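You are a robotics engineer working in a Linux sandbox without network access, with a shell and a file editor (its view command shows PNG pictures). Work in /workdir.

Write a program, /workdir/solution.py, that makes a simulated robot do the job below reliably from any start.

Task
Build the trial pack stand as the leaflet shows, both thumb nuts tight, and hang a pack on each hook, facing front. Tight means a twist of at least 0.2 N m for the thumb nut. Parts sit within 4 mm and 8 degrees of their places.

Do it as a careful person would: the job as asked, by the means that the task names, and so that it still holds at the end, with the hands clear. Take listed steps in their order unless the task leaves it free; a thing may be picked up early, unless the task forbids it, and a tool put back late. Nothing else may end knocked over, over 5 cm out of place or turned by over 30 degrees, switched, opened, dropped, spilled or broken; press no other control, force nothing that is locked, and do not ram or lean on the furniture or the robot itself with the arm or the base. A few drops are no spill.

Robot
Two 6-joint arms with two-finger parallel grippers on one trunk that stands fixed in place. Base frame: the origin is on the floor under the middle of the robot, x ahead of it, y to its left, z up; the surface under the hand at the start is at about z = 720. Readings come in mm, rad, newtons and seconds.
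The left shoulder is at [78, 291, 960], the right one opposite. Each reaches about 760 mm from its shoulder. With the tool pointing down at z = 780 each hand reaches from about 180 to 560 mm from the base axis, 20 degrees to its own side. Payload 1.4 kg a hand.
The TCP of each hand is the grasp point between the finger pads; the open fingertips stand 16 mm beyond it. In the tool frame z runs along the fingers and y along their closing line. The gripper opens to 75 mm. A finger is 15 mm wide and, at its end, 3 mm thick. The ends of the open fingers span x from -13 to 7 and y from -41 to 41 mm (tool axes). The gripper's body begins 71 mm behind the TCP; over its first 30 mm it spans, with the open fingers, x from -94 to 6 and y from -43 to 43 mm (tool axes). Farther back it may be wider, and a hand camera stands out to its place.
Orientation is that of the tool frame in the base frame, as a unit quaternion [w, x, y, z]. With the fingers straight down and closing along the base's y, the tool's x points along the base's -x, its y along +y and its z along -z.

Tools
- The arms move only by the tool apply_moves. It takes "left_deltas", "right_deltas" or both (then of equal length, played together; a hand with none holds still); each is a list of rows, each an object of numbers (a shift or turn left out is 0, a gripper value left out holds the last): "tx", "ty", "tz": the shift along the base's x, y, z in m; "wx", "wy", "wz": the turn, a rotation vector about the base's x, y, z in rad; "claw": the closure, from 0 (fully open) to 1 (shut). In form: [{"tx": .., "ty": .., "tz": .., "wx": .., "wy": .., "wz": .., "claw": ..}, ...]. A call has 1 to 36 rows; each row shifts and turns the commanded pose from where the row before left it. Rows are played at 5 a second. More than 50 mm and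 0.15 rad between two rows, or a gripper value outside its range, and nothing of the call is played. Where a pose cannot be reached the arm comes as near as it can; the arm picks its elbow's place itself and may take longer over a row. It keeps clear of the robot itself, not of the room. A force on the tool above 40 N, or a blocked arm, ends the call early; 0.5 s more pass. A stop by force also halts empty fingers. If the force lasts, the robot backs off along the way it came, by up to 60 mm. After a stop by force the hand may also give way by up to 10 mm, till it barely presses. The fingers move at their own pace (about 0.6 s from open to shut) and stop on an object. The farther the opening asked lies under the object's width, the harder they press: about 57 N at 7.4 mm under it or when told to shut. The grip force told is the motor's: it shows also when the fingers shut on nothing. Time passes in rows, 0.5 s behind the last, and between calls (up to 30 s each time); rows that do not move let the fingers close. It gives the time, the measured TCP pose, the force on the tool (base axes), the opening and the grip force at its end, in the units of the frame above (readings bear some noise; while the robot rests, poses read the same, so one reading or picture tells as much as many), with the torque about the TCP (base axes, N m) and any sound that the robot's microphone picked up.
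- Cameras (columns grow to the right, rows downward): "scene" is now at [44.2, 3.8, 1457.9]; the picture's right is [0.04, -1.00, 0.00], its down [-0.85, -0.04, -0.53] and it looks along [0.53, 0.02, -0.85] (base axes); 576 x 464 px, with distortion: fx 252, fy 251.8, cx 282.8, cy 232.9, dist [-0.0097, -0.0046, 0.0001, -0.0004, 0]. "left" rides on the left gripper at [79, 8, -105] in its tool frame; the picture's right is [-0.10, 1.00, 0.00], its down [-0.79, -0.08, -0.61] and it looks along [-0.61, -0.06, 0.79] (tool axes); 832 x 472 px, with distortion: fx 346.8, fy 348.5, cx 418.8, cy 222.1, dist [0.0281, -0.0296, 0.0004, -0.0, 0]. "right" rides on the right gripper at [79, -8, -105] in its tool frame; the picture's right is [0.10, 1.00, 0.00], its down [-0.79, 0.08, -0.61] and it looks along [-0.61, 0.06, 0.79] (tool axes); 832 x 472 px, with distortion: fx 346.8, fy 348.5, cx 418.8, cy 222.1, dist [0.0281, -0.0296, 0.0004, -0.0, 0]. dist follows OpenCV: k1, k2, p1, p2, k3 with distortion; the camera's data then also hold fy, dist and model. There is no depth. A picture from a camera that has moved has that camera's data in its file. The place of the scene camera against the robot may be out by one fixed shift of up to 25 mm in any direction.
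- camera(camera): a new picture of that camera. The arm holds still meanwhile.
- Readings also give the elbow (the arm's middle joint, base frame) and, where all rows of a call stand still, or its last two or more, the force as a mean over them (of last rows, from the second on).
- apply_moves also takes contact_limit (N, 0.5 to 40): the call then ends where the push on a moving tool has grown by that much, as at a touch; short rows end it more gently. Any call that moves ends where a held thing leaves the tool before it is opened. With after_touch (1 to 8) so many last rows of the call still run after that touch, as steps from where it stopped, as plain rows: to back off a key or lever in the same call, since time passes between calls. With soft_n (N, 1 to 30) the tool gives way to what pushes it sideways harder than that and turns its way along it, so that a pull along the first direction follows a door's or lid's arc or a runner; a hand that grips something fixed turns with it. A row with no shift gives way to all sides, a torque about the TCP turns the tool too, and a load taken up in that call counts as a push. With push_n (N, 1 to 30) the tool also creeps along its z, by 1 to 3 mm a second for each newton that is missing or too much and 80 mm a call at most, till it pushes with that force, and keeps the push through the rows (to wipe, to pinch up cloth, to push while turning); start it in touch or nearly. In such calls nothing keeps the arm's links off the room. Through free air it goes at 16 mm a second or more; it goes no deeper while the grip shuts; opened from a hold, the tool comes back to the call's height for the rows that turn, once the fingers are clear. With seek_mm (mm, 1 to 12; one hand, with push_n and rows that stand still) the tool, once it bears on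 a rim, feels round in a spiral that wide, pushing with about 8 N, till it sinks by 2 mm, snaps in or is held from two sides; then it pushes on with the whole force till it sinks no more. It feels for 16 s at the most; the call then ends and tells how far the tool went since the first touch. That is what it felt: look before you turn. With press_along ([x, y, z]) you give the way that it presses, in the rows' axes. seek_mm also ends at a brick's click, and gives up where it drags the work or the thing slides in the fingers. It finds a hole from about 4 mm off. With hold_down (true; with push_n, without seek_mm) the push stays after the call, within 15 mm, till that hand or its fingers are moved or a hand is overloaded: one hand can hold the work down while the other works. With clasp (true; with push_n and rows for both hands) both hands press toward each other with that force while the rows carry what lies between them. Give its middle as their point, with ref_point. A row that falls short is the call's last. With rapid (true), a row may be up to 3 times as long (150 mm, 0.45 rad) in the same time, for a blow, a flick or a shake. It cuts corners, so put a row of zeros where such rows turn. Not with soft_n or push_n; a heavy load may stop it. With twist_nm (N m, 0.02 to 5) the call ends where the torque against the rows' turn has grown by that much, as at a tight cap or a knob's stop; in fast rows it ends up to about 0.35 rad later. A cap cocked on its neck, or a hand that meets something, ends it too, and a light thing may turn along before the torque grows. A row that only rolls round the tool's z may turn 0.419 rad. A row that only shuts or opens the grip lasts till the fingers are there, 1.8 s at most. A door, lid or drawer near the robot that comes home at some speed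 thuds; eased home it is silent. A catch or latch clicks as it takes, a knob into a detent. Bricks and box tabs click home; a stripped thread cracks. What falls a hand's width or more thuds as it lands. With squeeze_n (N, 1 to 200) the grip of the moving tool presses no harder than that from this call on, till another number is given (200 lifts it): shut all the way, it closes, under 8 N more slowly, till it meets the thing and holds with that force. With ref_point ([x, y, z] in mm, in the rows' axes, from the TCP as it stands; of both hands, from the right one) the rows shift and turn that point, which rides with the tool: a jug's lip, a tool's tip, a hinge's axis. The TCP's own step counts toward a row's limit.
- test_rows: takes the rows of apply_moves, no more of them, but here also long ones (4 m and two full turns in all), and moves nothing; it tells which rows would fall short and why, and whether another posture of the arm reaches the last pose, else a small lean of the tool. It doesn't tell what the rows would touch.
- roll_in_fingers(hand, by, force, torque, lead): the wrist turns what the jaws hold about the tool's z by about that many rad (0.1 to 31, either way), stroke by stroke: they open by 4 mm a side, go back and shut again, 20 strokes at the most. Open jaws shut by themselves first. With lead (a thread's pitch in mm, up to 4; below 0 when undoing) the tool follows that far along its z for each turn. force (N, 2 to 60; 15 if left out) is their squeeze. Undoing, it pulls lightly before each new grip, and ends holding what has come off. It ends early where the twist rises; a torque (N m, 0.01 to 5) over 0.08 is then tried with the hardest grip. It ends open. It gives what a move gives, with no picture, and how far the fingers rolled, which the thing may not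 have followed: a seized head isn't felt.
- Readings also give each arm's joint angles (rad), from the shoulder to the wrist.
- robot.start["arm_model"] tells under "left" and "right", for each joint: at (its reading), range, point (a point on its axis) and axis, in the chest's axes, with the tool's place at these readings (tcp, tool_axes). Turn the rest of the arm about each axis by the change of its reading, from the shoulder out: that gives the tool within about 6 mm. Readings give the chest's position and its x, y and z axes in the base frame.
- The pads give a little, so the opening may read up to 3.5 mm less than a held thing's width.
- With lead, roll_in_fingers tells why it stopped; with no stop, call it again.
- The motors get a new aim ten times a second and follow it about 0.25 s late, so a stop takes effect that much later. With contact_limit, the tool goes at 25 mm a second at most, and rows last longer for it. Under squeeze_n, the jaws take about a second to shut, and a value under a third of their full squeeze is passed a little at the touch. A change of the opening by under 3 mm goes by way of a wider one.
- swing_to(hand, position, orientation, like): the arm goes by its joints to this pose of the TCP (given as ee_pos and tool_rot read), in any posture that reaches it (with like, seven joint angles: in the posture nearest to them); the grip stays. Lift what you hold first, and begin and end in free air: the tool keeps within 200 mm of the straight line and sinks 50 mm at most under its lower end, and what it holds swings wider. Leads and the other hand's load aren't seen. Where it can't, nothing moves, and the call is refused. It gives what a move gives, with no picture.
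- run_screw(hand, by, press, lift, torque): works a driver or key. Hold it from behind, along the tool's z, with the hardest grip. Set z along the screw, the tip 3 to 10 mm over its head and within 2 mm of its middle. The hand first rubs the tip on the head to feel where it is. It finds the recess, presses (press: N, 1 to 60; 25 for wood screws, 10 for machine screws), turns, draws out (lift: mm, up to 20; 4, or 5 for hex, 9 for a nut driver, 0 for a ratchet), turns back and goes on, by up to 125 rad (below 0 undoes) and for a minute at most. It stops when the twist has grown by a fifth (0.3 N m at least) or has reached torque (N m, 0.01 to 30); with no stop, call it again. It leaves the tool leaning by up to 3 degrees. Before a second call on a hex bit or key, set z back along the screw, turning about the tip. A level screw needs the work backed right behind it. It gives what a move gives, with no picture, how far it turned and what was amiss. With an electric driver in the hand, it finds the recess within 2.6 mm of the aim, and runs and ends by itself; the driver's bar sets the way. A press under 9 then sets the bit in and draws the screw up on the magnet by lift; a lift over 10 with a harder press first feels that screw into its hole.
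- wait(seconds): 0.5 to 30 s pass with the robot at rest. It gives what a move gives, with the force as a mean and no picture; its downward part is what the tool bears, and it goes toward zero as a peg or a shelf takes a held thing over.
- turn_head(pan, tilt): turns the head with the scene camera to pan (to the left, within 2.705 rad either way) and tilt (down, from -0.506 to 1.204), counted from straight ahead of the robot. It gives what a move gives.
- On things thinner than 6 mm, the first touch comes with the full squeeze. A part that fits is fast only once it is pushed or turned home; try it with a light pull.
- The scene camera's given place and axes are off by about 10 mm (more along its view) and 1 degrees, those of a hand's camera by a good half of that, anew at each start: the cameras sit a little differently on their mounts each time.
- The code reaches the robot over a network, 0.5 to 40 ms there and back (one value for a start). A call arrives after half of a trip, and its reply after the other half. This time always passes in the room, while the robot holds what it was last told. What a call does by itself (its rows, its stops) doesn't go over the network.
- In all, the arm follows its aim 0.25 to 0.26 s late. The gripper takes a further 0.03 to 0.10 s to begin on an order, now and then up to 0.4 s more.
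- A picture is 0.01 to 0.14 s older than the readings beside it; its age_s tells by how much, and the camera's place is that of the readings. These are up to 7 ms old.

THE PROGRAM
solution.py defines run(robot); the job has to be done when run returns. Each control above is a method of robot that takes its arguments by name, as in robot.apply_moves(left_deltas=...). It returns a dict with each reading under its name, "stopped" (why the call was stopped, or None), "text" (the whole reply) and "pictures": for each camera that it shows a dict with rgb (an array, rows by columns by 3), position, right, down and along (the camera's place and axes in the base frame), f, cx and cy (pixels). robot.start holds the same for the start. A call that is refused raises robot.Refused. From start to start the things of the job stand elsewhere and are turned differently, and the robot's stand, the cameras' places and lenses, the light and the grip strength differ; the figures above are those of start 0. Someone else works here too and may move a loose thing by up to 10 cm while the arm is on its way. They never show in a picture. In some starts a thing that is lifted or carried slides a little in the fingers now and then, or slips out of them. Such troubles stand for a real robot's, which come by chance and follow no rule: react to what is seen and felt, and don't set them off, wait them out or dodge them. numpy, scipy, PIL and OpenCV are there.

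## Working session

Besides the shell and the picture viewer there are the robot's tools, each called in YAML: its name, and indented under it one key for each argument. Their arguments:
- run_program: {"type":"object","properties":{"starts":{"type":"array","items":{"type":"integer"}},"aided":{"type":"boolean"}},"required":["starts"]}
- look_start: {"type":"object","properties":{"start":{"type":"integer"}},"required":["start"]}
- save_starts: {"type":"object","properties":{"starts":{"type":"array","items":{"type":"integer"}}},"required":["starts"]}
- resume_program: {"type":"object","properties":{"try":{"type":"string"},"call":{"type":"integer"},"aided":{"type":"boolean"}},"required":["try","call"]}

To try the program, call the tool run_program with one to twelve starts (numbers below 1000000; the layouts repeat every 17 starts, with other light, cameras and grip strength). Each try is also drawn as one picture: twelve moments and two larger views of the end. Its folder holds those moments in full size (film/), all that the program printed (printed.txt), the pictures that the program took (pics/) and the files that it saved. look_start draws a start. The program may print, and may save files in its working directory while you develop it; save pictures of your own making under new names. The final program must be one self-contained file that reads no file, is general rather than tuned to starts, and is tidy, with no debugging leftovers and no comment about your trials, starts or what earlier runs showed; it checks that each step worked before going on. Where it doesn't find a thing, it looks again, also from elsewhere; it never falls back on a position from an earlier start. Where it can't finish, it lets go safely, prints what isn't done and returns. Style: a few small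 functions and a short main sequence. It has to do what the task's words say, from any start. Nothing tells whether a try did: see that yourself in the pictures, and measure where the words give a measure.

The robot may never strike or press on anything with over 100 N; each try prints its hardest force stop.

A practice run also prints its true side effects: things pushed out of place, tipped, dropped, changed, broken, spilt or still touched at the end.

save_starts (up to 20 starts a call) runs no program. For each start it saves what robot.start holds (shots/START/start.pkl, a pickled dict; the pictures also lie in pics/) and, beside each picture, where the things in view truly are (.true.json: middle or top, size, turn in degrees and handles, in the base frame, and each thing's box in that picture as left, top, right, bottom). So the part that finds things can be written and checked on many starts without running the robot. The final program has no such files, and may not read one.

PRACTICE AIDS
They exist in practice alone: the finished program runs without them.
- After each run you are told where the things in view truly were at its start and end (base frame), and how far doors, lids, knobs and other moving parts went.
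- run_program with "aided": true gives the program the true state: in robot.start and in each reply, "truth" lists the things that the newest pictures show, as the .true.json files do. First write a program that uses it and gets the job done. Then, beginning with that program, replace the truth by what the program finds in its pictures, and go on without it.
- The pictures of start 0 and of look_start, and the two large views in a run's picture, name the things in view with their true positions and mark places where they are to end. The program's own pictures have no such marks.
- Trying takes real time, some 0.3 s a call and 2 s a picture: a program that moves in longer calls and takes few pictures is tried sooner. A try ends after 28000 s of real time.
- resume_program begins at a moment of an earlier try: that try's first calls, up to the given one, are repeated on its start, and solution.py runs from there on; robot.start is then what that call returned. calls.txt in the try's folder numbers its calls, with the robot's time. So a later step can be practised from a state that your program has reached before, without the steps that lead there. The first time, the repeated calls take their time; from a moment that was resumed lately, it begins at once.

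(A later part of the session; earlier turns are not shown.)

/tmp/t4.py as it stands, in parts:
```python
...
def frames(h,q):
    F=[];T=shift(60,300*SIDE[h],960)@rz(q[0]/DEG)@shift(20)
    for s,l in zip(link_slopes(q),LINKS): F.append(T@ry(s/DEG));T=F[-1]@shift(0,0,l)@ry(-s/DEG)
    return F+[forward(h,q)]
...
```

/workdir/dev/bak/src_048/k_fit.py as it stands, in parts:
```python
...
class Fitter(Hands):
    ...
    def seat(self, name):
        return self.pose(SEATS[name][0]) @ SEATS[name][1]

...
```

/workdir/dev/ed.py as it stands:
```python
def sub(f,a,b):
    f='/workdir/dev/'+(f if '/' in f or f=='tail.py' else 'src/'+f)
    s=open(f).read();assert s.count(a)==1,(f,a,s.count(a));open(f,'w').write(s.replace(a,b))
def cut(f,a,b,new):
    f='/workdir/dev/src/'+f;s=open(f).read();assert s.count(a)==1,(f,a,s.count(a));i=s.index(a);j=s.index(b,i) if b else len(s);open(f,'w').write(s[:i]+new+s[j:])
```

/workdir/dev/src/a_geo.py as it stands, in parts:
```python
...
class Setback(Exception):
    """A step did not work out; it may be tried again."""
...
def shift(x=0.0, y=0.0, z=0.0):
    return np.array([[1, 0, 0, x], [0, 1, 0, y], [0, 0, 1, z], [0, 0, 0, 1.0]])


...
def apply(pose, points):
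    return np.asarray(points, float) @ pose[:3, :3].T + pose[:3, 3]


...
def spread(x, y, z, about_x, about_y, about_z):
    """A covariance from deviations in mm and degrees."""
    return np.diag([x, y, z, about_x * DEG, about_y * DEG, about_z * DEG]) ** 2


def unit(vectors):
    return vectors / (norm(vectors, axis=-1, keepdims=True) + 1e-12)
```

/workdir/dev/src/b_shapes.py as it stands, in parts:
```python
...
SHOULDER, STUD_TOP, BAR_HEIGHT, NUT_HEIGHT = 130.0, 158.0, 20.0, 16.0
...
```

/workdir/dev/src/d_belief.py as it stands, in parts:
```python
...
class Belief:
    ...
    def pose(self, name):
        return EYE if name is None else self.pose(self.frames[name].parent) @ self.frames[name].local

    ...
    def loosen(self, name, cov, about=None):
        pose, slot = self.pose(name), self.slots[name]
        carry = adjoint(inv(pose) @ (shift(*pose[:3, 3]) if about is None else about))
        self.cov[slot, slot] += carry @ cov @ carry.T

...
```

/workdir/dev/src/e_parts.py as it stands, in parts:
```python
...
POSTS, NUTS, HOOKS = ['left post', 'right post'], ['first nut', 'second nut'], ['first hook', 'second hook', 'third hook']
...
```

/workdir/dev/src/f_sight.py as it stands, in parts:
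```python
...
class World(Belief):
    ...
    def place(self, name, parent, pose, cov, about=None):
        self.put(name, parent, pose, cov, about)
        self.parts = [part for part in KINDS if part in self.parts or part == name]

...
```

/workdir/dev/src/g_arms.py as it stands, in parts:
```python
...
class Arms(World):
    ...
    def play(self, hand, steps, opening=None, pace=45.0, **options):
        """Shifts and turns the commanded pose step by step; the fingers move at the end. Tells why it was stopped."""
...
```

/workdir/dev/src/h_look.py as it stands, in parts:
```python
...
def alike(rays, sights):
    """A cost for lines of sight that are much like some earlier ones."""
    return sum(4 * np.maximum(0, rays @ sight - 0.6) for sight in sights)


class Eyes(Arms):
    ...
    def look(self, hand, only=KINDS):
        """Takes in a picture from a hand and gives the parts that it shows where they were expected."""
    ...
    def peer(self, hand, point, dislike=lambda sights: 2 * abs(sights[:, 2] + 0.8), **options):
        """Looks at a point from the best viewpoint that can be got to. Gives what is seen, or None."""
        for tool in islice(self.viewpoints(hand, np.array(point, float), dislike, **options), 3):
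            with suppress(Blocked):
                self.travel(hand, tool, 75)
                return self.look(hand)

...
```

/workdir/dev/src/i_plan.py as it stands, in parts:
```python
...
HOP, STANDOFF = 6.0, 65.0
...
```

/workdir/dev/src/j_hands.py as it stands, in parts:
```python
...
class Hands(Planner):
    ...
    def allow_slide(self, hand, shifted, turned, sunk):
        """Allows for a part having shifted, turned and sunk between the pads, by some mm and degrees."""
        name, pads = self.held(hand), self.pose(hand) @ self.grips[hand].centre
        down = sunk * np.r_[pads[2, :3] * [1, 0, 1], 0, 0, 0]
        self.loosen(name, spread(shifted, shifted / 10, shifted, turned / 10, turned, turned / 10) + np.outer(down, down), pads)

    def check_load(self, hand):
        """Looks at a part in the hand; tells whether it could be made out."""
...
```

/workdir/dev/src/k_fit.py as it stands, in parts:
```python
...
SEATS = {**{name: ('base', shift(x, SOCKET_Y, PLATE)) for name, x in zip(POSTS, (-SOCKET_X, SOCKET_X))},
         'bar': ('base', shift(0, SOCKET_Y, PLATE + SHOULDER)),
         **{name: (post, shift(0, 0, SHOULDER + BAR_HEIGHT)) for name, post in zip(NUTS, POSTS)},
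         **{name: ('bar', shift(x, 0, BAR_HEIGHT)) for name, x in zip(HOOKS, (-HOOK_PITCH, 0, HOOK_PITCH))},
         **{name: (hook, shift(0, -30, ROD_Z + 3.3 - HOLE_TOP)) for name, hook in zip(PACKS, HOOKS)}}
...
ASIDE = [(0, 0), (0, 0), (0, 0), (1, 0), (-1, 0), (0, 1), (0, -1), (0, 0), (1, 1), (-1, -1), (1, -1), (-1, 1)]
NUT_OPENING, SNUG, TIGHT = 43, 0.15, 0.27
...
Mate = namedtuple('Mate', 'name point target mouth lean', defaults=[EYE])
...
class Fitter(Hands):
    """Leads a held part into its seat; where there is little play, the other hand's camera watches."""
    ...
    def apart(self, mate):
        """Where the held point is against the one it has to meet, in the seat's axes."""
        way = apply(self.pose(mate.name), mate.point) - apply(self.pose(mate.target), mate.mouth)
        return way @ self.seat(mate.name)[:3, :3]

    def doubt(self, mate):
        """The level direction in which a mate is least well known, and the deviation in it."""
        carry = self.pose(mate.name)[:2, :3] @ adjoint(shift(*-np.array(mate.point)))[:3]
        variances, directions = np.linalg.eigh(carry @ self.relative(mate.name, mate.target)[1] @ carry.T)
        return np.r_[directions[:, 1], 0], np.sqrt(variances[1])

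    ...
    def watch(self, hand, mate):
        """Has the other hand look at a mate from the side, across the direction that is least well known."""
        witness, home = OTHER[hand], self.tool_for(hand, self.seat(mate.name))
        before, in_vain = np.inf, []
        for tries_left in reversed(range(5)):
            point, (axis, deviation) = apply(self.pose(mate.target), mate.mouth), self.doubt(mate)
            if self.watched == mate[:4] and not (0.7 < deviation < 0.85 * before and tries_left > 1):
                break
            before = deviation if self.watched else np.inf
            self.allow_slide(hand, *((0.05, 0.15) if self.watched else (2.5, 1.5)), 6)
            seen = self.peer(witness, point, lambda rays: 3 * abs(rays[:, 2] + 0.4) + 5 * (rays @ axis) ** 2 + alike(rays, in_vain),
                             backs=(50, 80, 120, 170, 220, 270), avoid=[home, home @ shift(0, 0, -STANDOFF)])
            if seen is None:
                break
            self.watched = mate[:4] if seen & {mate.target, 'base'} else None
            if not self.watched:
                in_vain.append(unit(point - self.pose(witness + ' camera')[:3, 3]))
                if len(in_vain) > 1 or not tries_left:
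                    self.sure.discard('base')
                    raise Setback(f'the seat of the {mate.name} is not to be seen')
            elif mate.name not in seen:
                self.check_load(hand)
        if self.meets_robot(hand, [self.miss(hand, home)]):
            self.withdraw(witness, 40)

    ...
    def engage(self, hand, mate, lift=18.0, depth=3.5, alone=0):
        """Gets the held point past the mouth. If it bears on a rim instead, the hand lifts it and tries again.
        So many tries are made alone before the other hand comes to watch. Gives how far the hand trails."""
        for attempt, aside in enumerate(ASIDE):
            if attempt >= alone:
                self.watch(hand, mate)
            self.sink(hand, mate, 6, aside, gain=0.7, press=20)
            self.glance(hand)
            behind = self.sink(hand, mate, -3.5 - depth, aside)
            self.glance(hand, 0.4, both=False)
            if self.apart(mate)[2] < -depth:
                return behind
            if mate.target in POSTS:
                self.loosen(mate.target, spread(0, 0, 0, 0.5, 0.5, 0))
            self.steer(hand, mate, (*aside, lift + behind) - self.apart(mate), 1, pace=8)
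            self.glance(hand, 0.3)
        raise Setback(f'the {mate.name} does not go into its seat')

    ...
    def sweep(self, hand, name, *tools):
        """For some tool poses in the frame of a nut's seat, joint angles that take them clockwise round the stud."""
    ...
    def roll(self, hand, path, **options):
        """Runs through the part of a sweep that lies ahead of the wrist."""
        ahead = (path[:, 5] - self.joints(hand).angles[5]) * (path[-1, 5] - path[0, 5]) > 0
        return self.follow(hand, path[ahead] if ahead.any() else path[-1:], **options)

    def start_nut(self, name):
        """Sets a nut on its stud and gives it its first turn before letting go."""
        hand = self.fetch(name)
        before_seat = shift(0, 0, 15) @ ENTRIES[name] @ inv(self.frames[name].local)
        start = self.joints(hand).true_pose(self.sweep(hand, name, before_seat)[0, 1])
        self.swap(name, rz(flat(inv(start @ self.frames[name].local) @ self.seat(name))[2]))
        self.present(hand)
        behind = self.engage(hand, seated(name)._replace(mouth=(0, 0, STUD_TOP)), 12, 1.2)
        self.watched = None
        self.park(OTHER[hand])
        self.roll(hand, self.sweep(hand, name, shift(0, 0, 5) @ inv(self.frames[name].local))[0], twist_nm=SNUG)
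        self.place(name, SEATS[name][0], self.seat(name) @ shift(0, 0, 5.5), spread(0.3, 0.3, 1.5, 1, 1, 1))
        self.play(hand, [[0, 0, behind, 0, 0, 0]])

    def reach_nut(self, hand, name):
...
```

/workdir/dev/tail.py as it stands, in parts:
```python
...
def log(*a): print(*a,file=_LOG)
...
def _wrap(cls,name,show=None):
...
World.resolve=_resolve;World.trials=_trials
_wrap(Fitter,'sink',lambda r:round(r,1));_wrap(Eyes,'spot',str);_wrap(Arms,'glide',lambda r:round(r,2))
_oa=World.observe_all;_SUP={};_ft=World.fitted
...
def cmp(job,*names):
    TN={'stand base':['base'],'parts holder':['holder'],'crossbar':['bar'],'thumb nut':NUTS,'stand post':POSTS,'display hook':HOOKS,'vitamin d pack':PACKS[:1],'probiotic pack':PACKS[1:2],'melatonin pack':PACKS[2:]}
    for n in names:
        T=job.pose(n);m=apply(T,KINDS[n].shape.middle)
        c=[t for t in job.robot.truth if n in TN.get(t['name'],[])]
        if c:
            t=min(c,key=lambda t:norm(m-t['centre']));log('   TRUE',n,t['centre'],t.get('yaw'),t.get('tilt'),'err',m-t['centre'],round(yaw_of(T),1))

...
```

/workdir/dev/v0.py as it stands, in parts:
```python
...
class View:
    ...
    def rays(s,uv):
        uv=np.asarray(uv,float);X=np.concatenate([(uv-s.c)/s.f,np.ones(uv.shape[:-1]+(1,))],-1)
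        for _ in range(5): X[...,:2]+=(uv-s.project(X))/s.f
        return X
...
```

```bash
cd /workdir/runs; ls | tail -8; for r in 054* 055*; do echo == $r; grep -E "PULL|BACK|TRUE|apply" $r/log.txt | tail -52 | cut -c1-170; done
```

```text
051_start46
051_start50
052_start58
052_start60
053_start58
053_start60
054_start60
055_start60
== 054_start60
    #381 apply l n1 [ 0.4 -0.2 -3.6  0.   0.   0. ]  [476.4, 209.9, 906.6] F [5.1, -1.0, 4.5] w 25.4 Tz 0.0 53.0 
    #382 apply l n1 [-0.3  0.1 -3.6  0.   0.   0. ]  [475.8, 210.1, 905.6] F [4.5, 0.1, 10.4] w 25.4 Tz 0.02 54.2 
    #383 apply l n1 [-0.   0.  -3.6  0.   0.   0. ]  [476.0, 209.3, 905.1] F [0.0, 0.0, 13.3] w 25.4 Tz 0.03 53.8 
    #384 apply l n1 [-0.2  0.5 -3.6  0.   0.   0. ]  [476.6, 207.1, 904.4] F [1.4, 0.7, 16.6] w 25.4 Tz -0.01 53.9 
    #387 apply r n29 [-231.  -698.8   61.4    4.9   30.   -94.4]  [133.6, -514.0, 1000.7] F [-1.6, 4.0, -4.0] w 75.0 Tz -0.06 0.0 
    #388 apply l n28 [  -5.9    0.8   -2.9    9.4   -5.6 -222.3] {'twist_nm': 0.15} [470.6, 214.2, 901.5] F [-3.3, -3.7, 19.6] w 25.3 Tz 0.07 54.2 
    #389 apply l n1 [0.  0.  8.3 0.  0.  0. ]  [471.2, 213.7, 903.5] F [-6.9, 0.8, 4.0] w 25.3 Tz 0.05 53.8 
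PULL 0 [-2.2  0.8  6.8] [473.6 210.5 901. ]
   TRUE first nut [473.0, 212.0, 891.0] -55.0 2 err [ 1.  -1.7 -0.2] 28.2
   TRUE left post [473.0, 210.0, 807.0] -18.0 2 err [-2.2 -2.9 -1.2] -109.2
   TRUE bar [435.0, 95.0, 870.0] -108.0 0 err [-0.2 -2.6 -0.3] -108.1
   TRUE base [406.0, 101.0, 739.0] -108.0 0 err [-0.3  0.5 -0.1] -108.2
    #391 apply l n1 [0.  0.  2.5 0.  0.  0. ]  [471.9, 213.3, 904.1] F [-5.3, -0.1, 1.7] w 25.3 Tz 0.07 53.9 
PULL 1 [-1.9  1.3  7.9] [474.3 211.9 900.9] post -0.6111007147829923
   TRUE first nut [474.0, 212.0, 891.0] -55.0 2 err [ 0.4 -0.5 -0.9] 28.2
   TRUE left post [473.0, 210.0, 807.0] -18.0 2 err [-1.8 -2.8 -1.5] -109.2
   TRUE bar [435.0, 95.0, 870.0] -108.0 0 err [ 0.2 -1.1 -0.6] -107.9
   TRUE base [406.0, 101.0, 739.0] -108.0 0 err [-0.3  0.5 -0.1] -108.2
    #393 apply l n1 [0.  0.  2.5 0.  0.  0. ]  [471.9, 213.3, 904.6] F [-8.1, 1.0, -2.7] w 25.3 Tz 0.05 53.8 
PULL 2 [-1.7  1.   7.6] [474.5 212.  901.2] post -0.7715486893080197
   TRUE first nut [474.0, 212.0, 891.0] -55.0 2 err [ 0.4 -0.5 -0.9] 28.0
   TRUE left post [473.0, 209.0, 807.0] -18.0 2 err [-1.7 -1.7 -1.7] -109.3
   TRUE bar [435.0, 95.0, 870.0] -108.0 0 err [ 0.3 -1.  -0.4] -107.9
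   TRUE base [406.0, 101.0, 739.0] -108.0 0 err [-0.3  0.5 -0.1] -108.2
    #395 apply l n1 [0.  0.  2.5 0.  0.  0. ]  [471.6, 212.8, 905.3] F [-5.3, 1.1, -5.2] w 25.3 Tz 0.06 53.7 
PULL 3 [-1.2  0.7  6.9] [474.3 211.7 901.8] post -0.8745107007424622
   TRUE first nut [474.0, 211.0, 892.0] -55.0 2 err [ 0.2  0.1 -1.6] 28.1
   TRUE left post [473.0, 209.0, 807.0] -18.0 1 err [-1.6 -1.7 -1.8] -109.3
   TRUE bar [435.0, 95.0, 870.0] -108.0 0 err [ 0.3 -1.1  0.1] -108.0
   TRUE base [406.0, 101.0, 739.0] -108.0 0 err [-0.3  0.5 -0.1] -108.2
    #397 apply l n1 [0.  0.  2.5 0.  0.  0. ]  [472.0, 212.9, 907.0] F [2.3, -2.1, -3.6] w 25.3 Tz 0.06 53.7 
PULL 4 [-1.5  0.8  7.4] [474.8 211.8 903.3] post -0.925552359904259
   TRUE first nut [474.0, 211.0, 893.0] -55.0 2 err [ 0.5  0.2 -1.2] 28.1
   TRUE left post [473.0, 209.0, 808.0] -18.0 1 err [-1.5 -1.6 -2.8] -109.3
   TRUE bar [435.0, 95.0, 870.0] -108.0 0 err [ 0.4 -1.1  0.4] -108.0
   TRUE base [406.0, 101.0, 739.0] -108.0 0 err [-0.3  0.5 -0.1] -108.2
    #399 apply l n1 [0.  0.  2.5 0.  0.  0. ]  [471.6, 213.1, 908.3] F [1.0, -0.7, -6.4] w 25.3 Tz 0.04 53.7 
PULL 5 [-1.5  0.4  7.3] [474.5 212.  904.4] post -1.0047825261679009
   TRUE first nut [474.0, 212.0, 894.0] -55.0 2 err [ 0.2 -0.6 -1.1] 28.1
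   TRUE left post [473.0, 209.0, 810.0] -18.0 2 err [-1.5 -1.6 -4.9] -109.3
   TRUE bar [435.0, 95.0, 871.0] -108.0 1 err [ 0.4 -1.1  0.1] -108.0
   TRUE base [406.0, 101.0, 739.0] -108.0 0 err [-0.3  0.5 -0.1] -108.2
    #401 apply l n1 [ 0.   0.  -2.5  0.   0.   0. ]  [472.0, 212.9, 908.1] F [-0.1, -0.6, -2.0] w 25.3 Tz -0.01 53.9 
    #402 apply l n1 [ 0.   0.  -2.5  0.   0.   0. ]  [472.2, 213.3, 906.9] F [3.5, -2.2, 0.7] w 25.3 Tz 0.04 54.1 
    #403 apply l n1 [ 0.   0.  -2.5  0.   0.   0. ]  [472.1, 213.2, 905.5] F [4.7, -2.4, 3.1] w 25.3 Tz 0.03 54.0 
    #404 apply l n1 [ 0.   0.  -2.5  0.   0.   0. ]  [471.9, 213.1, 904.1] F [5.2, -2.1, 7.5] w 25.3 Tz 0.01 53.7 
    #405 apply l n1 [ 0.   0.  -2.5  0.   0.   0. ]  [471.7, 212.8, 903.5] F [4.6, -2.6, 10.3] w 25.3 Tz 0.0 54.0 
BACK [-1.1  0.4  6.2] [474.4 211.9 899.8] post -1.0278283347140587
   TRUE first nut [474.0, 212.0, 891.0] -55.0 2 err [ 0.1 -0.8 -2.8] 28.0
   TRUE left post [473.0, 210.0, 807.0] -18.0 2 err [-1.4 -2.6 -1.9] -109.3
   TRUE bar [435.0, 95.0, 870.0] -108.0 0 err [ 0.5 -0.9 -1.2] -108.0
   TRUE base [406.0, 101.0, 739.0] -108.0 0 err [-0.3  0.5 -0.1] -108.2
== 055_start60
    #505 apply r n1 [-0.8  0.4 -3.5 -0.   0.  -0. ]  [395.3, -20.6, 911.1] F [2.3, 0.4, 1.9] w 25.3 Tz 0.04 54.3 
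    #506 apply r n1 [-0.2  0.2 -3.5 -0.   0.  -0. ]  [395.7, -20.7, 907.5] F [-1.6, -2.2, 0.7] w 25.3 Tz 0.0 53.8 
    #507 apply r n1 [-0.4  0.2 -3.5 -0.   0.  -0. ]  [395.2, -20.0, 903.9] F [1.3, 0.9, 1.4] w 25.3 Tz 0.0 54.3 
    #508 apply r n1 [-0.2 -0.1 -3.5 -0.   0.  -0. ]  [395.1, -20.0, 902.0] F [4.5, 4.1, 8.0] w 25.3 Tz 0.03 54.2 
    #512 apply l n27 [-301.   401.8   16.3   24.1   43.1  169.5]  [129.7, 516.8, 1003.4] F [0.6, 3.1, 1.6] w 74.8 Tz -0.07 0.0 
    #513 apply r n28 [   0.9    0.2    3.4   -1.6    9.2 -224. ] {'twist_nm': 0.15} [395.2, -18.3, 904.2] F [-1.1, -1.2, 2.0] w 25.3 Tz 0.06 54.0 
    #514 apply r n1 [0.  0.  1.3 0.  0.  0. ]  [395.0, -18.2, 904.3] F [-3.4, -2.9, -0.9] w 25.3 Tz 0.07 53.6 
PULL 0 [-1.1 -0.2  6.1] [397.4 -21.5 900.8]
   TRUE second nut [397.0, -23.0, 891.0] -62.0 1 err [ 0.6 -0.   0.1] 28.4
   TRUE right post [397.0, -23.0, 807.0] -20.0 1 err [-0.1 -1.5  1.1] -108.2
   TRUE bar [435.0, 93.0, 870.0] -108.0 0 err [-0.4 -1.  -0.1] -107.8
   TRUE base [406.0, 101.0, 739.0] -108.0 0 err [-0.4 -0.2 -0.2] -108.1
    #516 apply r n1 [0.  0.  2.5 0.  0.  0. ]  [395.0, -18.4, 905.1] F [-0.3, 0.7, -2.5] w 25.3 Tz 0.08 53.9 
PULL 1 [-0.8 -0.   6. ] [397.4 -21.9 901.5] post 0.4538224469498573
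   TRUE second nut [397.0, -23.0, 892.0] -62.0 1 err [ 0.6 -0.5 -0.3] 28.4
   TRUE right post [397.0, -23.0, 807.0] -20.0 1 err [-0.1 -1.6  1. ] -108.1
   TRUE bar [435.0, 93.0, 870.0] -108.0 0 err [-0.4 -1.1  0.2] -107.8
   TRUE base [406.0, 101.0, 739.0] -108.0 0 err [-0.4 -0.2 -0.2] -108.1
    #518 apply r n1 [0.  0.  2.5 0.  0.  0. ]  [395.3, -18.4, 907.7] F [-4.8, -3.7, -4.3] w 25.3 Tz 0.03 54.3 
PULL 2 [ 0.2 -0.9  6.7] [397.3 -22.  904.2] post 0.14372192037455989
   TRUE second nut [397.0, -23.0, 894.0] -62.0 1 err [ 0.6 -0.6  0.4] 28.5
   TRUE right post [397.0, -23.0, 810.0] -19.0 1 err [-0.1 -1.6 -2.3] -108.0
   TRUE bar [435.0, 94.0, 871.0] -108.0 1 err [ 0.3 -1.6 -0.7] -107.6
   TRUE base [406.0, 101.0, 739.0] -108.0 0 err [-0.4 -0.2 -0.2] -108.1
    #520 apply r n1 [0.  0.  2.5 0.  0.  0. ]  [396.0, -18.5, 909.6] F [-6.6, -4.2, -6.0] w 25.3 Tz 0.1 54.2 
PULL 3 [ 0.3 -0.5  6.2] [397.8 -21.6 905.9] post -0.66010155011611
   TRUE second nut [397.0, -22.0, 896.0] -62.0 1 err [ 1.1 -1.2  0.1] 28.6
   TRUE right post [397.0, -23.0, 812.0] -19.0 1 err [-0.1 -1.6 -5.1] -108.0
   TRUE bar [435.0, 95.0, 872.0] -108.0 1 err [ 0.5 -2.  -0.5] -107.6
   TRUE base [406.0, 101.0, 739.0] -108.0 0 err [-0.4 -0.2 -0.2] -108.1
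    #522 apply r n1 [0.  0.  2.5 0.  0.  0. ]  [395.7, -17.9, 910.7] F [-5.1, -4.2, -7.2] w 25.3 Tz 0.08 54.0 
PULL 4 [-0.2 -0.9  7.3] [397.5 -20.9 906.9] post -0.8976662056481928
   TRUE second nut [397.0, -21.0, 897.0] -62.0 1 err [ 0.8 -1.5  0.1] 28.5
   TRUE right post [397.0, -23.0, 813.0] -19.0 1 err [-0.1 -1.6 -6.4] -108.0
   TRUE bar [435.0, 95.0, 872.0] -108.0 1 err [ 0.3 -2.  -0.4] -107.5
   TRUE base [406.0, 101.0, 739.0] -108.0 0 err [-0.4 -0.2 -0.2] -108.1
    #524 apply r n1 [0.  0.  2.5 0.  0.  0. ]  [396.1, -18.1, 912.6] F [-5.6, -3.4, -9.4] w 25.3 Tz 0.08 53.7 
PULL 5 [-0.  -0.7  7.1] [397.8 -21.  908.6] post -0.3341124580082351
   TRUE second nut [397.0, -20.0, 898.0] -62.0 1 err [ 1.1 -2.6  0.8] 28.5
   TRUE right post [397.0, -22.0, 814.0] -19.0 1 err [-0.1 -2.6 -6.8] -108.0
   TRUE bar [435.0, 96.0, 873.0] -108.0 2 err [ 0.3 -2.9 -0.1] -107.5
   TRUE base [406.0, 101.0, 739.0] -108.0 0 err [-0.4 -0.2 -0.2] -108.1
    #526 apply r n1 [ 0.   0.  -2.5  0.   0.   0. ]  [396.2, -18.0, 911.8] F [8.4, 6.3, -1.9] w 25.3 Tz 0.05 53.9 
    #527 apply r n1 [ 0.   0.  -2.5  0.   0.   0. ]  [396.1, -18.0, 909.9] F [5.9, 3.7, -0.8] w 25.3 Tz 0.05 53.9 
    #528 apply r n1 [ 0.   0.  -2.5  0.   0.   0. ]  [395.8, -18.1, 907.6] F [5.8, 3.8, -0.4] w 25.3 Tz 0.05 54.3 
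    #529 apply r n1 [ 0.   0.  -2.5  0.   0.   0. ]  [396.0, -18.2, 905.9] F [4.1, 2.5, 0.6] w 25.3 Tz 0.04 54.3 
    #530 apply r n1 [ 0.   0.  -2.5  0.   0.   0. ]  [396.0, -18.6, 904.6] F [3.2, 2.1, 1.8] w 25.3 Tz 0.01 53.7 
BACK [ 0.4 -0.5  5.5] [397.6 -21.8 900.8] post -2.760970615648489
   TRUE second nut [397.0, -22.0, 891.0] -62.0 1 err [ 0.9 -1.4 -0. ] 28.4
   TRUE right post [397.0, -23.0, 807.0] -19.0 1 err [-0.1 -1.6 -2.3] -107.9
   TRUE bar [434.0, 93.0, 870.0] -108.0 0 err [ 1.3 -0.  -1.9] -107.6
   TRUE base [406.0, 101.0, 739.0] -108.0 0 err [-0.4 -0.2 -0.2] -108.1
```

```bash
cd /workdir/dev; sed -n 1,70p src/e_parts.py; cat src/c_vision.py
```

```text
# ---------------------------------------------------------------- the parts

class Grip:
    """The tool's pose on a part: the point gripped, the frame whose y the jaws close along, the tool's pitch
    in that frame and how far the tool is drawn back so that only the fingertips hold."""

    def __init__(self, point, frame, width, pitch, back=0.0, cost=0.0, fits=True, spare=20):
        self.pose = shift(*point) @ frame @ ry(-pitch) @ DOWN @ shift(0, 0, -back)
        self.centre = shift(0, 0, back)
        self.width, self.opening, self.pitch, self.fits = width, min(75, round(width) + spare), pitch, fits
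        self.cost, self.least = cost + back / 12, width - min(4.5, 0.7 * width)


# What tells the two sides of a part apart: the turn that swaps them, the way the front faces, two sets of points on it,
# and a ratio of their brightness that is over one in front and under one behind. A pack has its name at mid height
# in front and a bar code low down behind; a nut has a plain top and a hole below.
Face = namedtuple('Face', 'flip normal points ratio')
LABEL = Face(rz(180), (0, -1, 0), [(x, -10.1, z) for z in (17.5, 38.5) for x in range(-12, 13, 2)],
             lambda low, middle: low.mean() / middle.mean())
CROWN = Face(shift(0, 0, NUT_HEIGHT) @ rx(180), (0, 0, 1),
             [(x, y, NUT_HEIGHT + 0.1) for radius in (1.2, 7) for x, y in disc(radius, corners=12)],
             lambda middle, ring: 1.4 * middle.mean() / ring.min())


class Kind:
    """A kind of part: its model, the colour it is looked for by, how it can lie (upright first) and be gripped.
    twins: turns that leave it the same. leans: how it may lean when let go and still settle as it should.
    wedged: how it can stick in a gap. height: that of a body which looks much the same upside down."""

    def __init__(self, shape, colour, rests, grips=(), twins=(EYE,), leans=(), wedged=(), height=None, face=None,
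                 squeeze=200):
        self.shape, self.colour, self.grips, self.twins, self.squeeze = shape, colour, list(grips), twins, squeeze
        self.face = face
        self.rests, self.wedged = ([self.grounded(pose) for pose in poses] for poses in (rests, wedged))
        self.leans, self.flips = [EYE, *leans], [EYE, shift(0, 0, height) @ rx(180)] if height else [EYE]

    def grounded(self, pose):
        """A turned pose with the part's middle over the origin and its lowest corner at height zero."""
        return shift(*-apply(pose, self.shape.middle)[:2], -apply(pose, self.shape.corners)[:, 2].min()) @ pose

    def leaning(self, place, lean):
        return shift(*apply(place, self.shape.middle)[:2], TABLE) @ self.grounded(place @ lean)


def post_grips():
    for yaw, pitch, back in product((0, 90, 180, 270), range(-60, 61, 10), (0, 13)):
        yield Grip((0, 0, 106), rz(yaw), 14, pitch, back, abs(pitch - 10) / 30)
    for yaw, pitch, side, height in product((0, 90, 180, 270), (50, 70, 90, 110, 130), (-1, 1), (20, 50, 80, 110)):
        yield Grip((0, 0, height), rz(yaw), 14, pitch * side, 14, 2, False, 14)


def bar_grips():
    for yaw, along, pitch in product((0, 180), (-80, -37, 0, 37, 80), range(-30, 41, 10)):
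        eye_in_view = along == -80 and 10 <= pitch <= 30
        yield Grip(apply(rz(yaw), (along, 0, 13)), rz(yaw), 6, pitch, 7, abs(pitch) / 60 + abs(along) / 60, eye_in_view)
    for yaw, along, pitch in product((0, 180), (-103, -37, 0, 37, 103), (-30, 0, 30)):
        yield Grip((along, 0, 8), rz(yaw) @ rx(180), 6, pitch, 9, 2, False, 14)
        for roll in (-90, 90):
            yield Grip((along, 0, 10), rz(yaw) @ rx(roll), 20, pitch, 14, 2, False, 9)


def nut_grips():
    for yaw, pitch in product(range(0, 360, 15), range(-40, 41, 10)):
        yield Grip((0, 0, 10), rz(yaw), 27, pitch, 9 + abs(pitch) / 12, abs(pitch) / 20, pitch == 0)
    for yaw, pitch, side in product(range(0, 360, 30), (52, 70, 90, 110, 128, 145, 170), (-1, 1)):
        yield Grip((0, 0, 8), rz(yaw), 27, pitch * side, 12, 3, False, 14)


def hook_grips():
    for yaw, pitch in product((0, 180), range(-30, 41, 10)):
# ---------------------------------------------------------------- pictures

class View:
    """A picture with its lens. Points are given in the camera's frame."""

    def __init__(self, picture, camera):
        self.camera, self.hands = camera, None
        self.focal = np.array([picture['f'], picture.get('fy', picture['f'])])
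        self.centre = np.array([picture['cx'], picture['cy']])
        self.lens = np.array(picture.get('dist', np.zeros(5)), float)
        left, _, right = np.linalg.svd(np.c_[picture['right'], picture['down'], picture['along']])
        self.told = shift(*picture['position'])
        self.told[:3, :3] = left @ right
        image = cv2.GaussianBlur(picture['rgb'].astype(np.float32), (0, 0), 0.7)
        self.size = np.array(image.shape[1::-1])
        pixels = image[::4, ::4].reshape(-1, 3)
        greys = pixels[pixels.min(1) > 0.7 * pixels.max(1)]
        bright = greys[np.argsort(greys.sum(1))[int(0.8 * len(greys)):int(0.97 * len(greys))]]
        self.image = image * (200 / np.median(bright, 0))

    def project(self, points):
        flat = points[..., :2] / np.maximum(points[..., 2:], 1)
        x, y = flat[..., 0], flat[..., 1]
        square_radius = np.minimum(x * x + y * y, 2.2)
        k1, k2, p1, p2 = self.lens[:4]
        scale = 1 + square_radius * (k1 + k2 * square_radius) + 2 * p1 * y + 2 * p2 * x
        bent = np.stack([x * scale + p2 * square_radius, y * scale + p1 * square_radius], -1)
        return bent * self.focal + self.centre

    def inside(self, points):
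        pixels = self.project(points)
        return (points[..., 2] > 20) & (pixels > 4).all(-1) & (pixels < self.size - 5).all(-1)

    def across(self, points, along):
        """The pixels of edge points and the directions across their edges."""
        pixels = self.project(points)
        return pixels, unit(self.project(points + 0.1 * along) - pixels)[..., ::-1] * [-1, 1]

    def lookup(self, layer, pixels):
        pixels = np.clip(pixels.round(), 0, self.size - 1).astype(int)
        return layer[pixels[..., 1], pixels[..., 0]]

    @lru_cache(2)
    def colours(self):
        """For each pixel and each of COLOURS whether it has that colour."""
        hue, strength, value = cv2.split(cv2.cvtColor(self.image, cv2.COLOR_RGB2HSV))
        vivid = (strength > 0.28) & (value > 30)
        hats = [cv2.morphologyEx(value, kind, np.ones((11, 11))) for kind in (cv2.MORPH_TOPHAT, cv2.MORPH_BLACKHAT)]
        thin = cv2.dilate(np.maximum(*hats), np.ones((7, 7))) > 28
        return np.dstack([vivid & ((hue < 15) | (hue > 335)), vivid & (hue >= 15) & (hue < 50),
                          vivid & (hue > 85) & (hue < 175), vivid & (strength > 0.36) & (hue > 195) & (hue < 255),
                          (strength < 0.3) & (value < 110), (strength < 0.22) & (value > 75), thin])

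    @lru_cache(4)
    def edges(self, blur):
        """Edge strength with twice the edge's direction as a complex number, smeared over some pixels."""
        dx, dy = (cv2.Sobel(self.image, cv2.CV_32F, *order) / 4 for order in ((1, 0), (0, 1)))
        tensor = ((dx + 1j * dy) ** 2).mean(2)
        tensor /= np.abs(tensor) + 14 ** 2
        parts = [cv2.GaussianBlur(part, (0, 0), blur) for part in (tensor.real, tensor.imag)]
        return (parts[0] + 1j * parts[1]) * max(1, 0.8 * blur)

    def nearest_edges(self, pixels, normals, reach, contrast):
        """For each pixel the offset along its normal to the likeliest edge, and that edge's strength."""
        offsets = np.arange(-int(reach) - 2, int(reach) + 3)
        grid = (pixels[:, None, None] + offsets[:, None, None] * normals[:, None, None]
                + np.array([-2, -1, 0, 1, 2])[:, None] * (normals[:, ::-1] * [1, -1])[:, None, None])
        samples = cv2.remap(self.image, grid.reshape(len(pixels), -1, 2).astype(np.float32), None,
                            cv2.INTER_LINEAR, borderMode=cv2.BORDER_REPLICATE)
        profile = samples.reshape(grid.shape[:3] + (3,)).mean(2)
        slope = norm(profile[:, 2:] - profile[:, :-2], axis=2) / np.sqrt(3)
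        middle, light = slope[:, 1:-1], np.minimum(1, (profile[:, 2:-2].mean(2) + 15) / 150)
        strength = (middle > slope[:, :-2]) * (middle >= slope[:, 2:]) * middle ** 2 / (middle ** 2 + light * contrast ** 2)
        best = (strength * np.exp(-(offsets[2:-2] / reach) ** 2)).argmax(1)
        rows = np.arange(len(best))
        before, peak, after = slope[rows, best], slope[rows, best + 1], slope[rows, best + 2]
        fine = np.clip(0.5 * (before - after) / np.minimum(before - 2 * peak + after, -1e-6), -0.5, 0.5)
        return offsets[2:-2][best] + fine, strength[rows, best]

    def visible(self, shape, pose, screens):
        """The edge points and spots of a shape that are in the picture and not behind any screen."""
        chosen = []
        for indices, points in zip(shape.facing(inv(pose)[:3, 3]), (shape.points, shape.spots)):
            points = apply(pose, points[indices])
            keep = self.inside(points)
            for other, back, grown in screens:
                keep[keep] = ~other.hides(back[:3, 3], apply(back, points[keep]), grown)
            chosen.append(indices[keep])
        return chosen


class Fit:
    """The pose of a shape in a camera's frame, drawn onto the picture's edges from a first guess."""

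    def __init__(self, view, shape, expected, cov, chosen, pose, reaches):
        self.view, self.shape, self.chosen, self.pose = view, shape, chosen, pose
        prior = inv(cov)
        for reach in reaches:
            self.improve(prior, untwist(inv(expected) @ self.pose), reach)
        offset = untwist(inv(expected) @ self.pose)
        self.surprise = offset @ prior @ offset
        self.merit = (self.score + self.key_score) / 2 - 0.004 * self.surprise

    def rates(self):
        """Pixels, normals and how far each edge point moves along its normal with the pose."""
        local = self.shape.points[self.chosen]
        points = apply(self.pose, local)
        pixels, normals = self.view.across(points, self.shape.along[self.chosen] @ self.pose[:3, :3].T)
        pull = normals * self.view.focal / points[:, 2:]
        pull = np.c_[pull, -(pull * points[:, :2]).sum(1) / points[:, 2]] @ self.pose[:3, :3]
        return pixels, normals, np.c_[pull, np.cross(local, pull)]

    def improve(self, prior, offset, reach):
        pixels, normals, rates = self.rates()
        wanted, strength = self.view.nearest_edges(pixels, normals, reach, self.shape.contrast)
        alone = uncrowded(pixels, normals) if reach < 5 else np.ones(len(pixels))
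        step = np.zeros(6)
        for width in np.maximum(0.6, 0.5 * reach * 0.75 ** np.arange(6)):
            miss = rates @ step - wanted
            weights = alone * np.maximum(0, strength - 0.15) / (1 + (miss / width) ** 2) ** 2 / max(1.3, 2 * width) ** 2
            self.information, self.slope = rates.T @ (rates * weights[:, None]), rates.T @ (weights * miss)
            change = -solve(self.information + prior, self.slope + prior @ (offset + step))
            step += change
        self.slope += self.information @ change
        self.pose = self.pose @ twist(step)
        matches = strength * np.exp(-0.4 * (rates @ step - wanted) ** 2)
        self.pixels, self.matches, self.weights = pixels, matches, alone
        leverage = (rates * solve(rates.T @ rates + prior, rates.T).T).sum(1)
        self.score, self.key_score = np.average(matches, weights=alone), np.average(matches, weights=alone * leverage)
        pulls = alone[:, None] * unit(rates[:, :3]) ** 2
        self.support = (matches @ pulls + 1) / (pulls.sum(0) + 2)


def uncrowded(pixels, normals):
    """Low weights for edges so close to a parallel one that the picture blurs them into one."""
    apart = pixels[None] - pixels[:, None]
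    across = np.abs((apart * normals[:, None]).sum(2))
    crowded = (across > 0.8) & (across < 3.5) & ((apart ** 2).sum(2) < 50) & (np.abs(normals @ normals.T) > 0.97)
    return np.where(crowded.any(1), 0.2, 1.0)


def best_fit(view, shape, expected, cov, screens):
    """The best of several fits begun within the uncertainty, or None if too little is in view."""
    chosen = view.visible(shape, expected, screens)[0]
    if len(chosen) < 14:
        return None
    fit = Fit(view, shape, expected, cov, chosen[::1 + len(chosen) // 120], expected, [2])
    rates = fit.rates()[2]
    doubt = np.sqrt(np.percentile(((rates @ cov) * rates).sum(1), 95))
    reaches = [reach for reach in (24, 13, 7, 4, 2.5) if reach < 2.5 * doubt + 4.1]
    for start in [np.zeros(6), *CHANCE.multivariate_normal(np.zeros(6), 1.5 * cov, int(min(60, 3 * doubt)))]:
        other = Fit(view, shape, expected, cov, fit.chosen, expected @ twist(start), reaches[CHANCE.integers(2) * (doubt > 4):])
        fit = max(fit, other, key=lambda candidate: candidate.merit)
        if fit.merit > 0.8 and len(chosen) > 60 and shape.radius > 100:
            break
    chosen = view.visible(shape, fit.pose, screens)[0]
    return Fit(view, shape, expected, cov, chosen, fit.pose, [3, 2, 2]) if len(chosen) >= 14 else None


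def search_tile(view, back, shape, places, rest, screens, colours):
    """Scores a shape resting at these places at every yaw; gives the best pose for each place."""
    centre = places.mean(0)
    blur = float(np.clip(round(3.5 * view.focal[0] / norm(apply(back, centre))), 1.5, 6))
    offsets = ((places - centre) @ back[:3, :3].T)[:, None]
    yaws = np.arange(0, 360, 5 if shape.radius > 70 else 360 if shape.radius < 25 and abs(rest[2, 2]) > 0.9 else 10)
    scores = np.ones((len(yaws), len(places)))
    for yaw, score in zip(yaws, scores):
        pose = back @ shift(*centre) @ rz(yaw) @ rest
        edges, spots = shape.facing(inv(pose)[:3, 3], 90)
        if len(spots):
            pixels = view.project(apply(pose, shape.spots[spots]) + offsets)
            votes = view.lookup(colours, pixels)[:, np.arange(len(spots)), shape.colours[spots]]
            score *= share(votes, view.lookup(screens, pixels))
            score *= score > 0.5
        if score.any():
            points = apply(pose, shape.points[edges])
            normals = view.across(points, shape.along[edges] @ pose[:3, :3].T)[1] @ [1, -1j]
            pixels = view.project(points + offsets[score > 0])
            votes = np.clip((view.lookup(view.edges(blur), pixels) * normals ** 2).real, -0.2, 0.7) / 0.7
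            score[score > 0] *= share(votes, view.lookup(screens, pixels))
    return [(column.max(), shift(*place) @ rz(yaws[column.argmax()]) @ rest)
            for place, column in zip(places, scores.T) if column.max() > 0.2]


def share(votes, unseen):
    """The mean vote of each row; what cannot be seen counts as a weak vote."""
    return np.where(unseen, 0.35, votes).mean(1)
```

```bash
cd /workdir/dev; cat > /tmp/e.py <<'EOF'
from ed import sub, cut
sub('k_fit.py', """        before, in_vain = np.inf, []
        for tries_left in reversed(range(5)):
            point, (axis, deviation) = apply(self.pose(mate.target), mate.mouth), self.doubt(mate)
            if self.watched == mate[:4] and not (0.7 < deviation < 0.85 * before and tries_left > 1):
                break
            before = deviation if self.watched else np.inf
            self.allow_slide(hand, *((0.05, 0.15) if self.watched else (2.5, 1.5)), 6)
            seen = self.peer(witness, point, lambda rays: 3 * abs(rays[:, 2] + 0.4) + 5 * (rays @ axis) ** 2 + alike(rays, in_vain),
                             backs=(50, 80, 120, 170, 220, 270), avoid=[home, home @ shift(0, 0, -STANDOFF)])
            if seen is None:
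                break
            self.watched = mate[:4] if seen & {mate.target, 'base'} else None
            if not self.watched:
                in_vain.append(unit(point - self.pose(witness + ' camera')[:3, 3]))
                if len(in_vain) > 1 or not tries_left:
                    self.sure.discard('base')
                    raise Setback(f'the seat of the {mate.name} is not to be seen')
            elif mate.name not in seen:
                self.check_load(hand)
""", """        before, seen, in_vain, screened = np.inf, {mate.name}, [], home[:3, 1] * 0
        if mate.name in NUTS:
            screened = self.pose(hand)[:3, 1]
        for tries_left in reversed(range(5)):
            point, (axis, deviation) = apply(self.pose(mate.target), mate.mouth), self.doubt(mate)
            if self.watched == mate[:4] and (tries_left < 2 or mate.name in seen and not 0.7 < deviation < 0.85 * before):
                break
            before = deviation if self.watched else np.inf
            self.allow_slide(hand, *((0.05, 0.15) if self.watched else (2.5, 1.5)), 6)
            dislike = lambda rays: (3 * abs(rays[:, 2] + 0.4) + 5 * (rays @ axis) ** 2 + alike(rays, in_vain)
                                    + 12 * np.maximum(0, abs(rays @ screened) - 0.7))
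            seen = self.peer(witness, point, dislike, backs=(50, 80, 120, 170, 220, 270),
                             avoid=[home, home @ shift(0, 0, -STANDOFF)])
            if seen is None:
                break
            self.watched = mate[:4] if seen & {mate.target, 'base'} else None
            if not self.watched and (in_vain or not tries_left):
                self.sure.discard('base')
                raise Setback(f'the seat of the {mate.name} is not to be seen')
            if not self.watched or mate.name not in seen:
                in_vain.append(unit(point - self.pose(witness + ' camera')[:3, 3]))
                self.check_load(hand)
""")
sub('k_fit.py', """        before, seen, in_vain, screened = np.inf, {mate.name}, [], home[:3, 1] * 0
        if mate.name in NUTS:
            screened = self.pose(hand)[:3, 1]
""", """        before, seen, in_vain = np.inf, {mate.name}, []
        screened = self.pose(hand)[:3, 1] * (mate.name in NUTS)
""")
sub('k_fit.py', "for attempt, aside in enumerate(ASIDE):", "for attempt, aside in enumerate(np.roll(ASIDE, -2 * self.setbacks, axis=0)):")
sub('k_fit.py', """    def start_nut(self, name):
""", """    def has_caught(self, hand, name):
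        \"\"\"Tries a nut with a light pull: if its thread has caught, the post and the bar come up with it.\"\"\"
        post, at_rest, height, lift = SEATS[name][0], deepcopy((self.frames, self.cov)), self.pose(hand)[2, 3], 0
        while lift < 18 and self.pose(hand)[2, 3] < height + 5:
            lift += 3
            self.play(hand, [[0, 0, 3, 0, 0, 0]])
            self.loosen(post, spread(0, 0, 2.5, 0, 0, 0))
            self.loosen('bar', spread(0, 0, 1.5, 0, 0.7, 0), self.pose('bar'))
            self.look(hand, [name, 'base', 'bar', *POSTS])
        over_bar = self.apart(Mate(name, (0, 0, 0), 'bar', (0, 0, BAR_HEIGHT))._replace(mouth=(SEATS[post][1][0, 3], 0, BAR_HEIGHT)))
        self.frames, self.cov = at_rest
        self.play(hand, [[0, 0, -lift, 0, 0, 0]], pace=4)
        return over_bar[2] < 10.3

    def start_nut(self, name):
""")
sub('k_fit.py', "Mate(name, (0, 0, 0), 'bar', (0, 0, BAR_HEIGHT))._replace(mouth=(SEATS[post][1][0, 3], 0, BAR_HEIGHT))", "Mate(name, (0, 0, 0), 'bar', (SEATS[post][1][0, 3], 0, BAR_HEIGHT))")
sub('k_fit.py', """        self.roll(hand, self.sweep(hand, name, shift(0, 0, 5) @ inv(self.frames[name].local))[0], twist_nm=SNUG)
        self.place(name, SEATS[name][0], self.seat(name) @ shift(0, 0, 5.5), spread(0.3, 0.3, 1.5, 1, 1, 1))
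        self.play(hand, [[0, 0, behind, 0, 0, 0]])
""", """        path = self.sweep(hand, name, shift(0, 0, 5) @ inv(self.frames[name].local))[0]
        self.roll(hand, path, twist_nm=SNUG)
        self.play(hand, [[0, 0, behind, 0, 0, 0]])
        if not self.has_caught(hand, name):
            self.roll(hand, path[::-1])
            raise Setback(f'the thread of the {name} has not caught')
        self.place(name, SEATS[name][0], self.seat(name) @ shift(0, 0, 5.5), spread(0.3, 0.3, 1.5, 1, 1, 1))
""")
sub('tail.py', "_wrap(Fitter,'sink',", "_ap=Fitter.apart\ndef _apart(self,m):\n    r=_ap(self,m)\n    if m.name in NUTS and m.target=='bar': log('   PULLED',r);cmp(self,m.name,'bar')\n    return r\nFitter.apart=_apart\n_wrap(Fitter,'has_caught',str);_wrap(Fitter,'sink',")
EOF
PYTHONPATH=. python3 /tmp/e.py; grep -n "STUD_TOP\|SHOULDER\|BAR_HEIGHT" src/b_shapes.py | head; ./lg 053_start58 "fit bar" 200 | head -120
```

```text
103:SHOULDER, STUD_TOP, BAR_HEIGHT, NUT_HEIGHT = 130.0, 158.0, 20.0, 16.0
135:    shape.prism(square(7), 0, SHOULDER, seen='sides')
136:    shape.prism(disc(3, corners=12), SHOULDER, STUD_TOP, seen='top sides')
138:    shape.prism(square(7), 0, SHOULDER, seen='bottom top')
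144:    shape.prism(box(-113.5, 113.5, -3, 3), 0, BAR_HEIGHT, seen='bottom top')
147:        shape.prism(disc(9, x), 0, BAR_HEIGHT)
148:        shape.outline(disc(3.5, x, corners=10), BAR_HEIGHT)
151:        stop = np.array([[-3, 0.1], [3, 0.1], [1.5, 3], [-1.5, 3]]) + [hook + side, BAR_HEIGHT]
155:    shape.paint('dark', [-128, -100, -73, -37, 0, 37, 73, 100, 128], [0], BAR_HEIGHT)
```

```bash
cd /workdir/dev; cat lg; grep -n "locate bar" /workdir/runs/053_start58/log.txt | head; ./lg 053_start58 "locate bar" 170 | head -90; cat /tmp/r1.py
```

```text
#!/bin/sh
# lg RUN [from-regex]: compact log
grep -v '^    #[0-9]* apply\| on table \| on holder \|^  File\|~~\|^    [a-z]' /workdir/runs/$1*/log.txt | sed -n "/${2:-.}/,\$p" | sed 's/  */ /g; s/^[0-9]*s //; s/ camera//' | grep -v ' glide \|^ -> [0-9.]*$' | cut -c1-${3:-150}
178:201s #104 locate bar
#104 locate bar
#104 travel left [237.1 88. 857.6] 
 #107 left basb:77 grep:90 blup:87 firn:85 sup69
 ray az 58 el -53 d 276
#107 spot bar 
 -> True
#107 travel left [259.6 151.6 866.7] 
 #110 left basb:83 barb:36 grep:79 blup:85 sup77
 ray az 44 el -53 d 276
#110 travel left [259.6 244.7 866.7] 
 #113 left basb:87 barb:31 blup:94 grep:80 firn:92 sup83
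 ray az -48 el -53 d 283
#113 travel left [ 135.2 506.7 1000. ]
#115 travel right [338.7 76.5 815.4] 
 #119 right basb:81 barb:33 blup:82 grep:78 firn:80 sup68
 ray az 106 el -22 d 278
 RESOLVE bar 3 False 0.005 [306.5 196.2 728.7] [ 9.7 2.2 -0. ]
#119 travel right [ 135.2 -506.7 1000. ]
#122 spot bar 
 -> True
#122 travel left [306.8 168.4 874.6] 
 #125 left basb:84 barb:44 blup:89 holh:89 firh:72 secn:89 sup79
 ray az -33 el -53 d 278
#125 travel left [389.5 231.3 852.9] 
 #128 left basb:89 barb:23 grep:80 firn:90 sup58
 ray az -107 el -38 d 274
#128 travel left [ 135.2 506.7 1000. ]
#130 travel right [346.8 71.8 874.6] 
 #133 right basb:86 grep:76 blup:76 barb:55 firn:85 sup73
 ray az 77 el -53 d 281
 RESOLVE bar 3 False -0.019 [318.4 136.2 728.8] [9.7 2.2 0. ]
#133 spot bar 
 -> True
#133 travel right [ 135.2 -506.7 1000. ]
#135 travel left [309.2 187.4 866.6] 
 #138 left basb:87 barb:41 firn:90 lefp:74 sup85
 ray az -76 el -54 d 282
#138 travel left [234.6 70.9 918.1] 
 #141 left basb:80 holh:85 barb:40 grep:85 lefp:69 rigp:60 firh:67 sech:87 firn:89 sup74
 ray az 28 el -52 d 339
#141 travel left [ 135.2 506.7 1000. ]
#143 travel right [365.3 -22.1 884.3] 
 #146 right basb:83 barb:31 firn:82 secn:90 sup68
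 ray az 107 el -38 d 344
 RESOLVE bar 3 True 0.044 [314.3 201.8 728.5] [ 9.8 2.2 -0. ]
 TRUE bar [309.0, 201.0, 731.0] -77.0 0 err [ 5.3 0.8 -2.5] -77.3
#146 plan bar [0. 0. 0.] 
 !! plan there is no way to take the bar to its place
==== checkpoint setback call 146
#146 recover
#146 make_room bar
#146 put_aside green pack 
#146 plan green pack [0. 0. 0.] 
#146 grasp green pack left grip(p-40 w48 b13)
#146 travel right [ 135.2 -506.7 1000. ]
#148 travel left [229.4 279. 826.8] 
 #151 left basb:81 grep:82 barb:25 firn:90 sup83
 #154 left grep:81 basb:79 barb:30 firn:91 sup57
#164 check_load left
 #165 left basb:84 grep:82 barb:27 firn:93 secn:91 sup77
#165 plan green pack [0. 0. 0.] 
#165 set_down left [285. 465. 720.] [285. 465. 720.]
#165 travel left [283.2 472.4 817.3]
#167 check_load left
 #168 left grep:79 orap:86
#172 let_go left grip(p-40 w48 b13)
 #175 left orap:85 grep:84
#175 set_base
#175 base_way
#175 put_aside bar
#175 plan bar [0. 0. 0.] 
 !! plan there is no way to take the bar to its place
==== checkpoint setback call 175
#175 recover
#175 make_room bar
#175 put_aside first nut 
#175 plan first nut [0. 0. 0.] 
#175 grasp first nut left grip(p-40 w27 b12)
#175 travel left [227.9 96.3 789. ] 
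 #178 left barb:42 basb:92 firn:88 sup57
 #181 left barb:37 basb:86 firn:85 sup51
#192 check_load left
 #193 left barb:37 basb:86 firn:94 sup51
#193 plan first nut [0. 0. 0.] 
#193 set_down left [530. 445. 720.] [530. 445. 720.]
#193 travel left [525.5 450.7 778.7]
#195 check_load left
 #196 left blup:81 orap:83 firn:92 basb:- grep:-
#200 let_go left grip(p-40 w27 b12)
 #203 left orap:76 blup:81 firn:73 grep:68
import sys;sys.path.insert(0,'/workdir/dev')
from lib import *
_tr=World.trials
def _t(self,*a):
    self.last_trials=_tr(self,*a);return self.last_trials
World.trials=_t
import time
np.set_printoptions(precision=2,suppress=True,linewidth=200)
TN={'bar':'crossbar','post':'stand post','nut':'thumb nut','hook':'display hook'}
def case(run,name,ns,pt=None):
    js=[raw(run,n) for n in ns]
    pt=pt or apply(js[0].pose(name),KINDS[name].shape.middle)
    for j in js: j.forget(name);j.observe_all(j.view,[k for k in j.names if k!=name])
    J=js[-1];views=[]
    for i,j in enumerate(js):
        v=j.view;v.hands=j.hands_in(v);P=J.pose('base')@inv(j.pose('base'))
        v.hands=[(s,P@p,g) for s,p,g in v.hands];J.put(f'view {i}',None,P@j.pose(v.camera),spread(.8,.8,.8,.25,.25,.25));views.append(v)
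    for i,v in enumerate(views): v.camera=f'view {i}'
    J.fallen={name};t0=time.time()
    ok=J.resolve(name,views,1.0*(around(np.array(pt,float),25+KINDS[name].shape.radius/2)>0.1))
    T=sorted(J.last_trials,key=lambda t:-t[0]);tr=[t for j in js for t in j.truth if t['name']==TN[name.split()[-1]]]
    print(run,name,ns,ok,'%.0fs'%(time.time()-t0),len(T))
    seen=[]
    for t in T:
        m=apply(t[2],KINDS[name].shape.middle)
        if any(norm(m-a)<4 and b@t[2][:3,2]>.9 for a,b in seen): continue
        seen.append((m,t[2][:3,2]));e=min((m-x['centre'] for x in tr),key=norm) if tr else None
        print('    %.3f'%t[0],m.round(),t[2][:3,2],'err',e)
        if len(seen)>2: break
    if T:
        J.frames,J.cov=T[0][3:];J.parts=[p for p in KINDS if p in J.parts or p==name]
        return np.hstack([cv2.resize(overlay(J,v,[name]),(520,295)) for v in views[:3]])
C=[('051_start35','left post',[163,166,171]),('051_start36','right post',[299,302,308]),('051_start37','bar',[283,286,291]),('051_start46','left post',[259,262,265]),
('051_start46','left post',[289,292,295]),('051_start50','second nut',[703,720,725],(402,-112,735)),('051_start42','first nut',[1168,1171,1174]),
('051_start46','left post',[310,316,322]),('051_start46','left post',[329,332,337]),('051_start46','left post',[391,394,397])]
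if __name__=='__main__':
    ims=[case(*C[int(i)]) for i in sys.argv[2:]]
    cv2.imwrite(sys.argv[1],np.vstack([i for i in ims if i is not None])[...,::-1])
```

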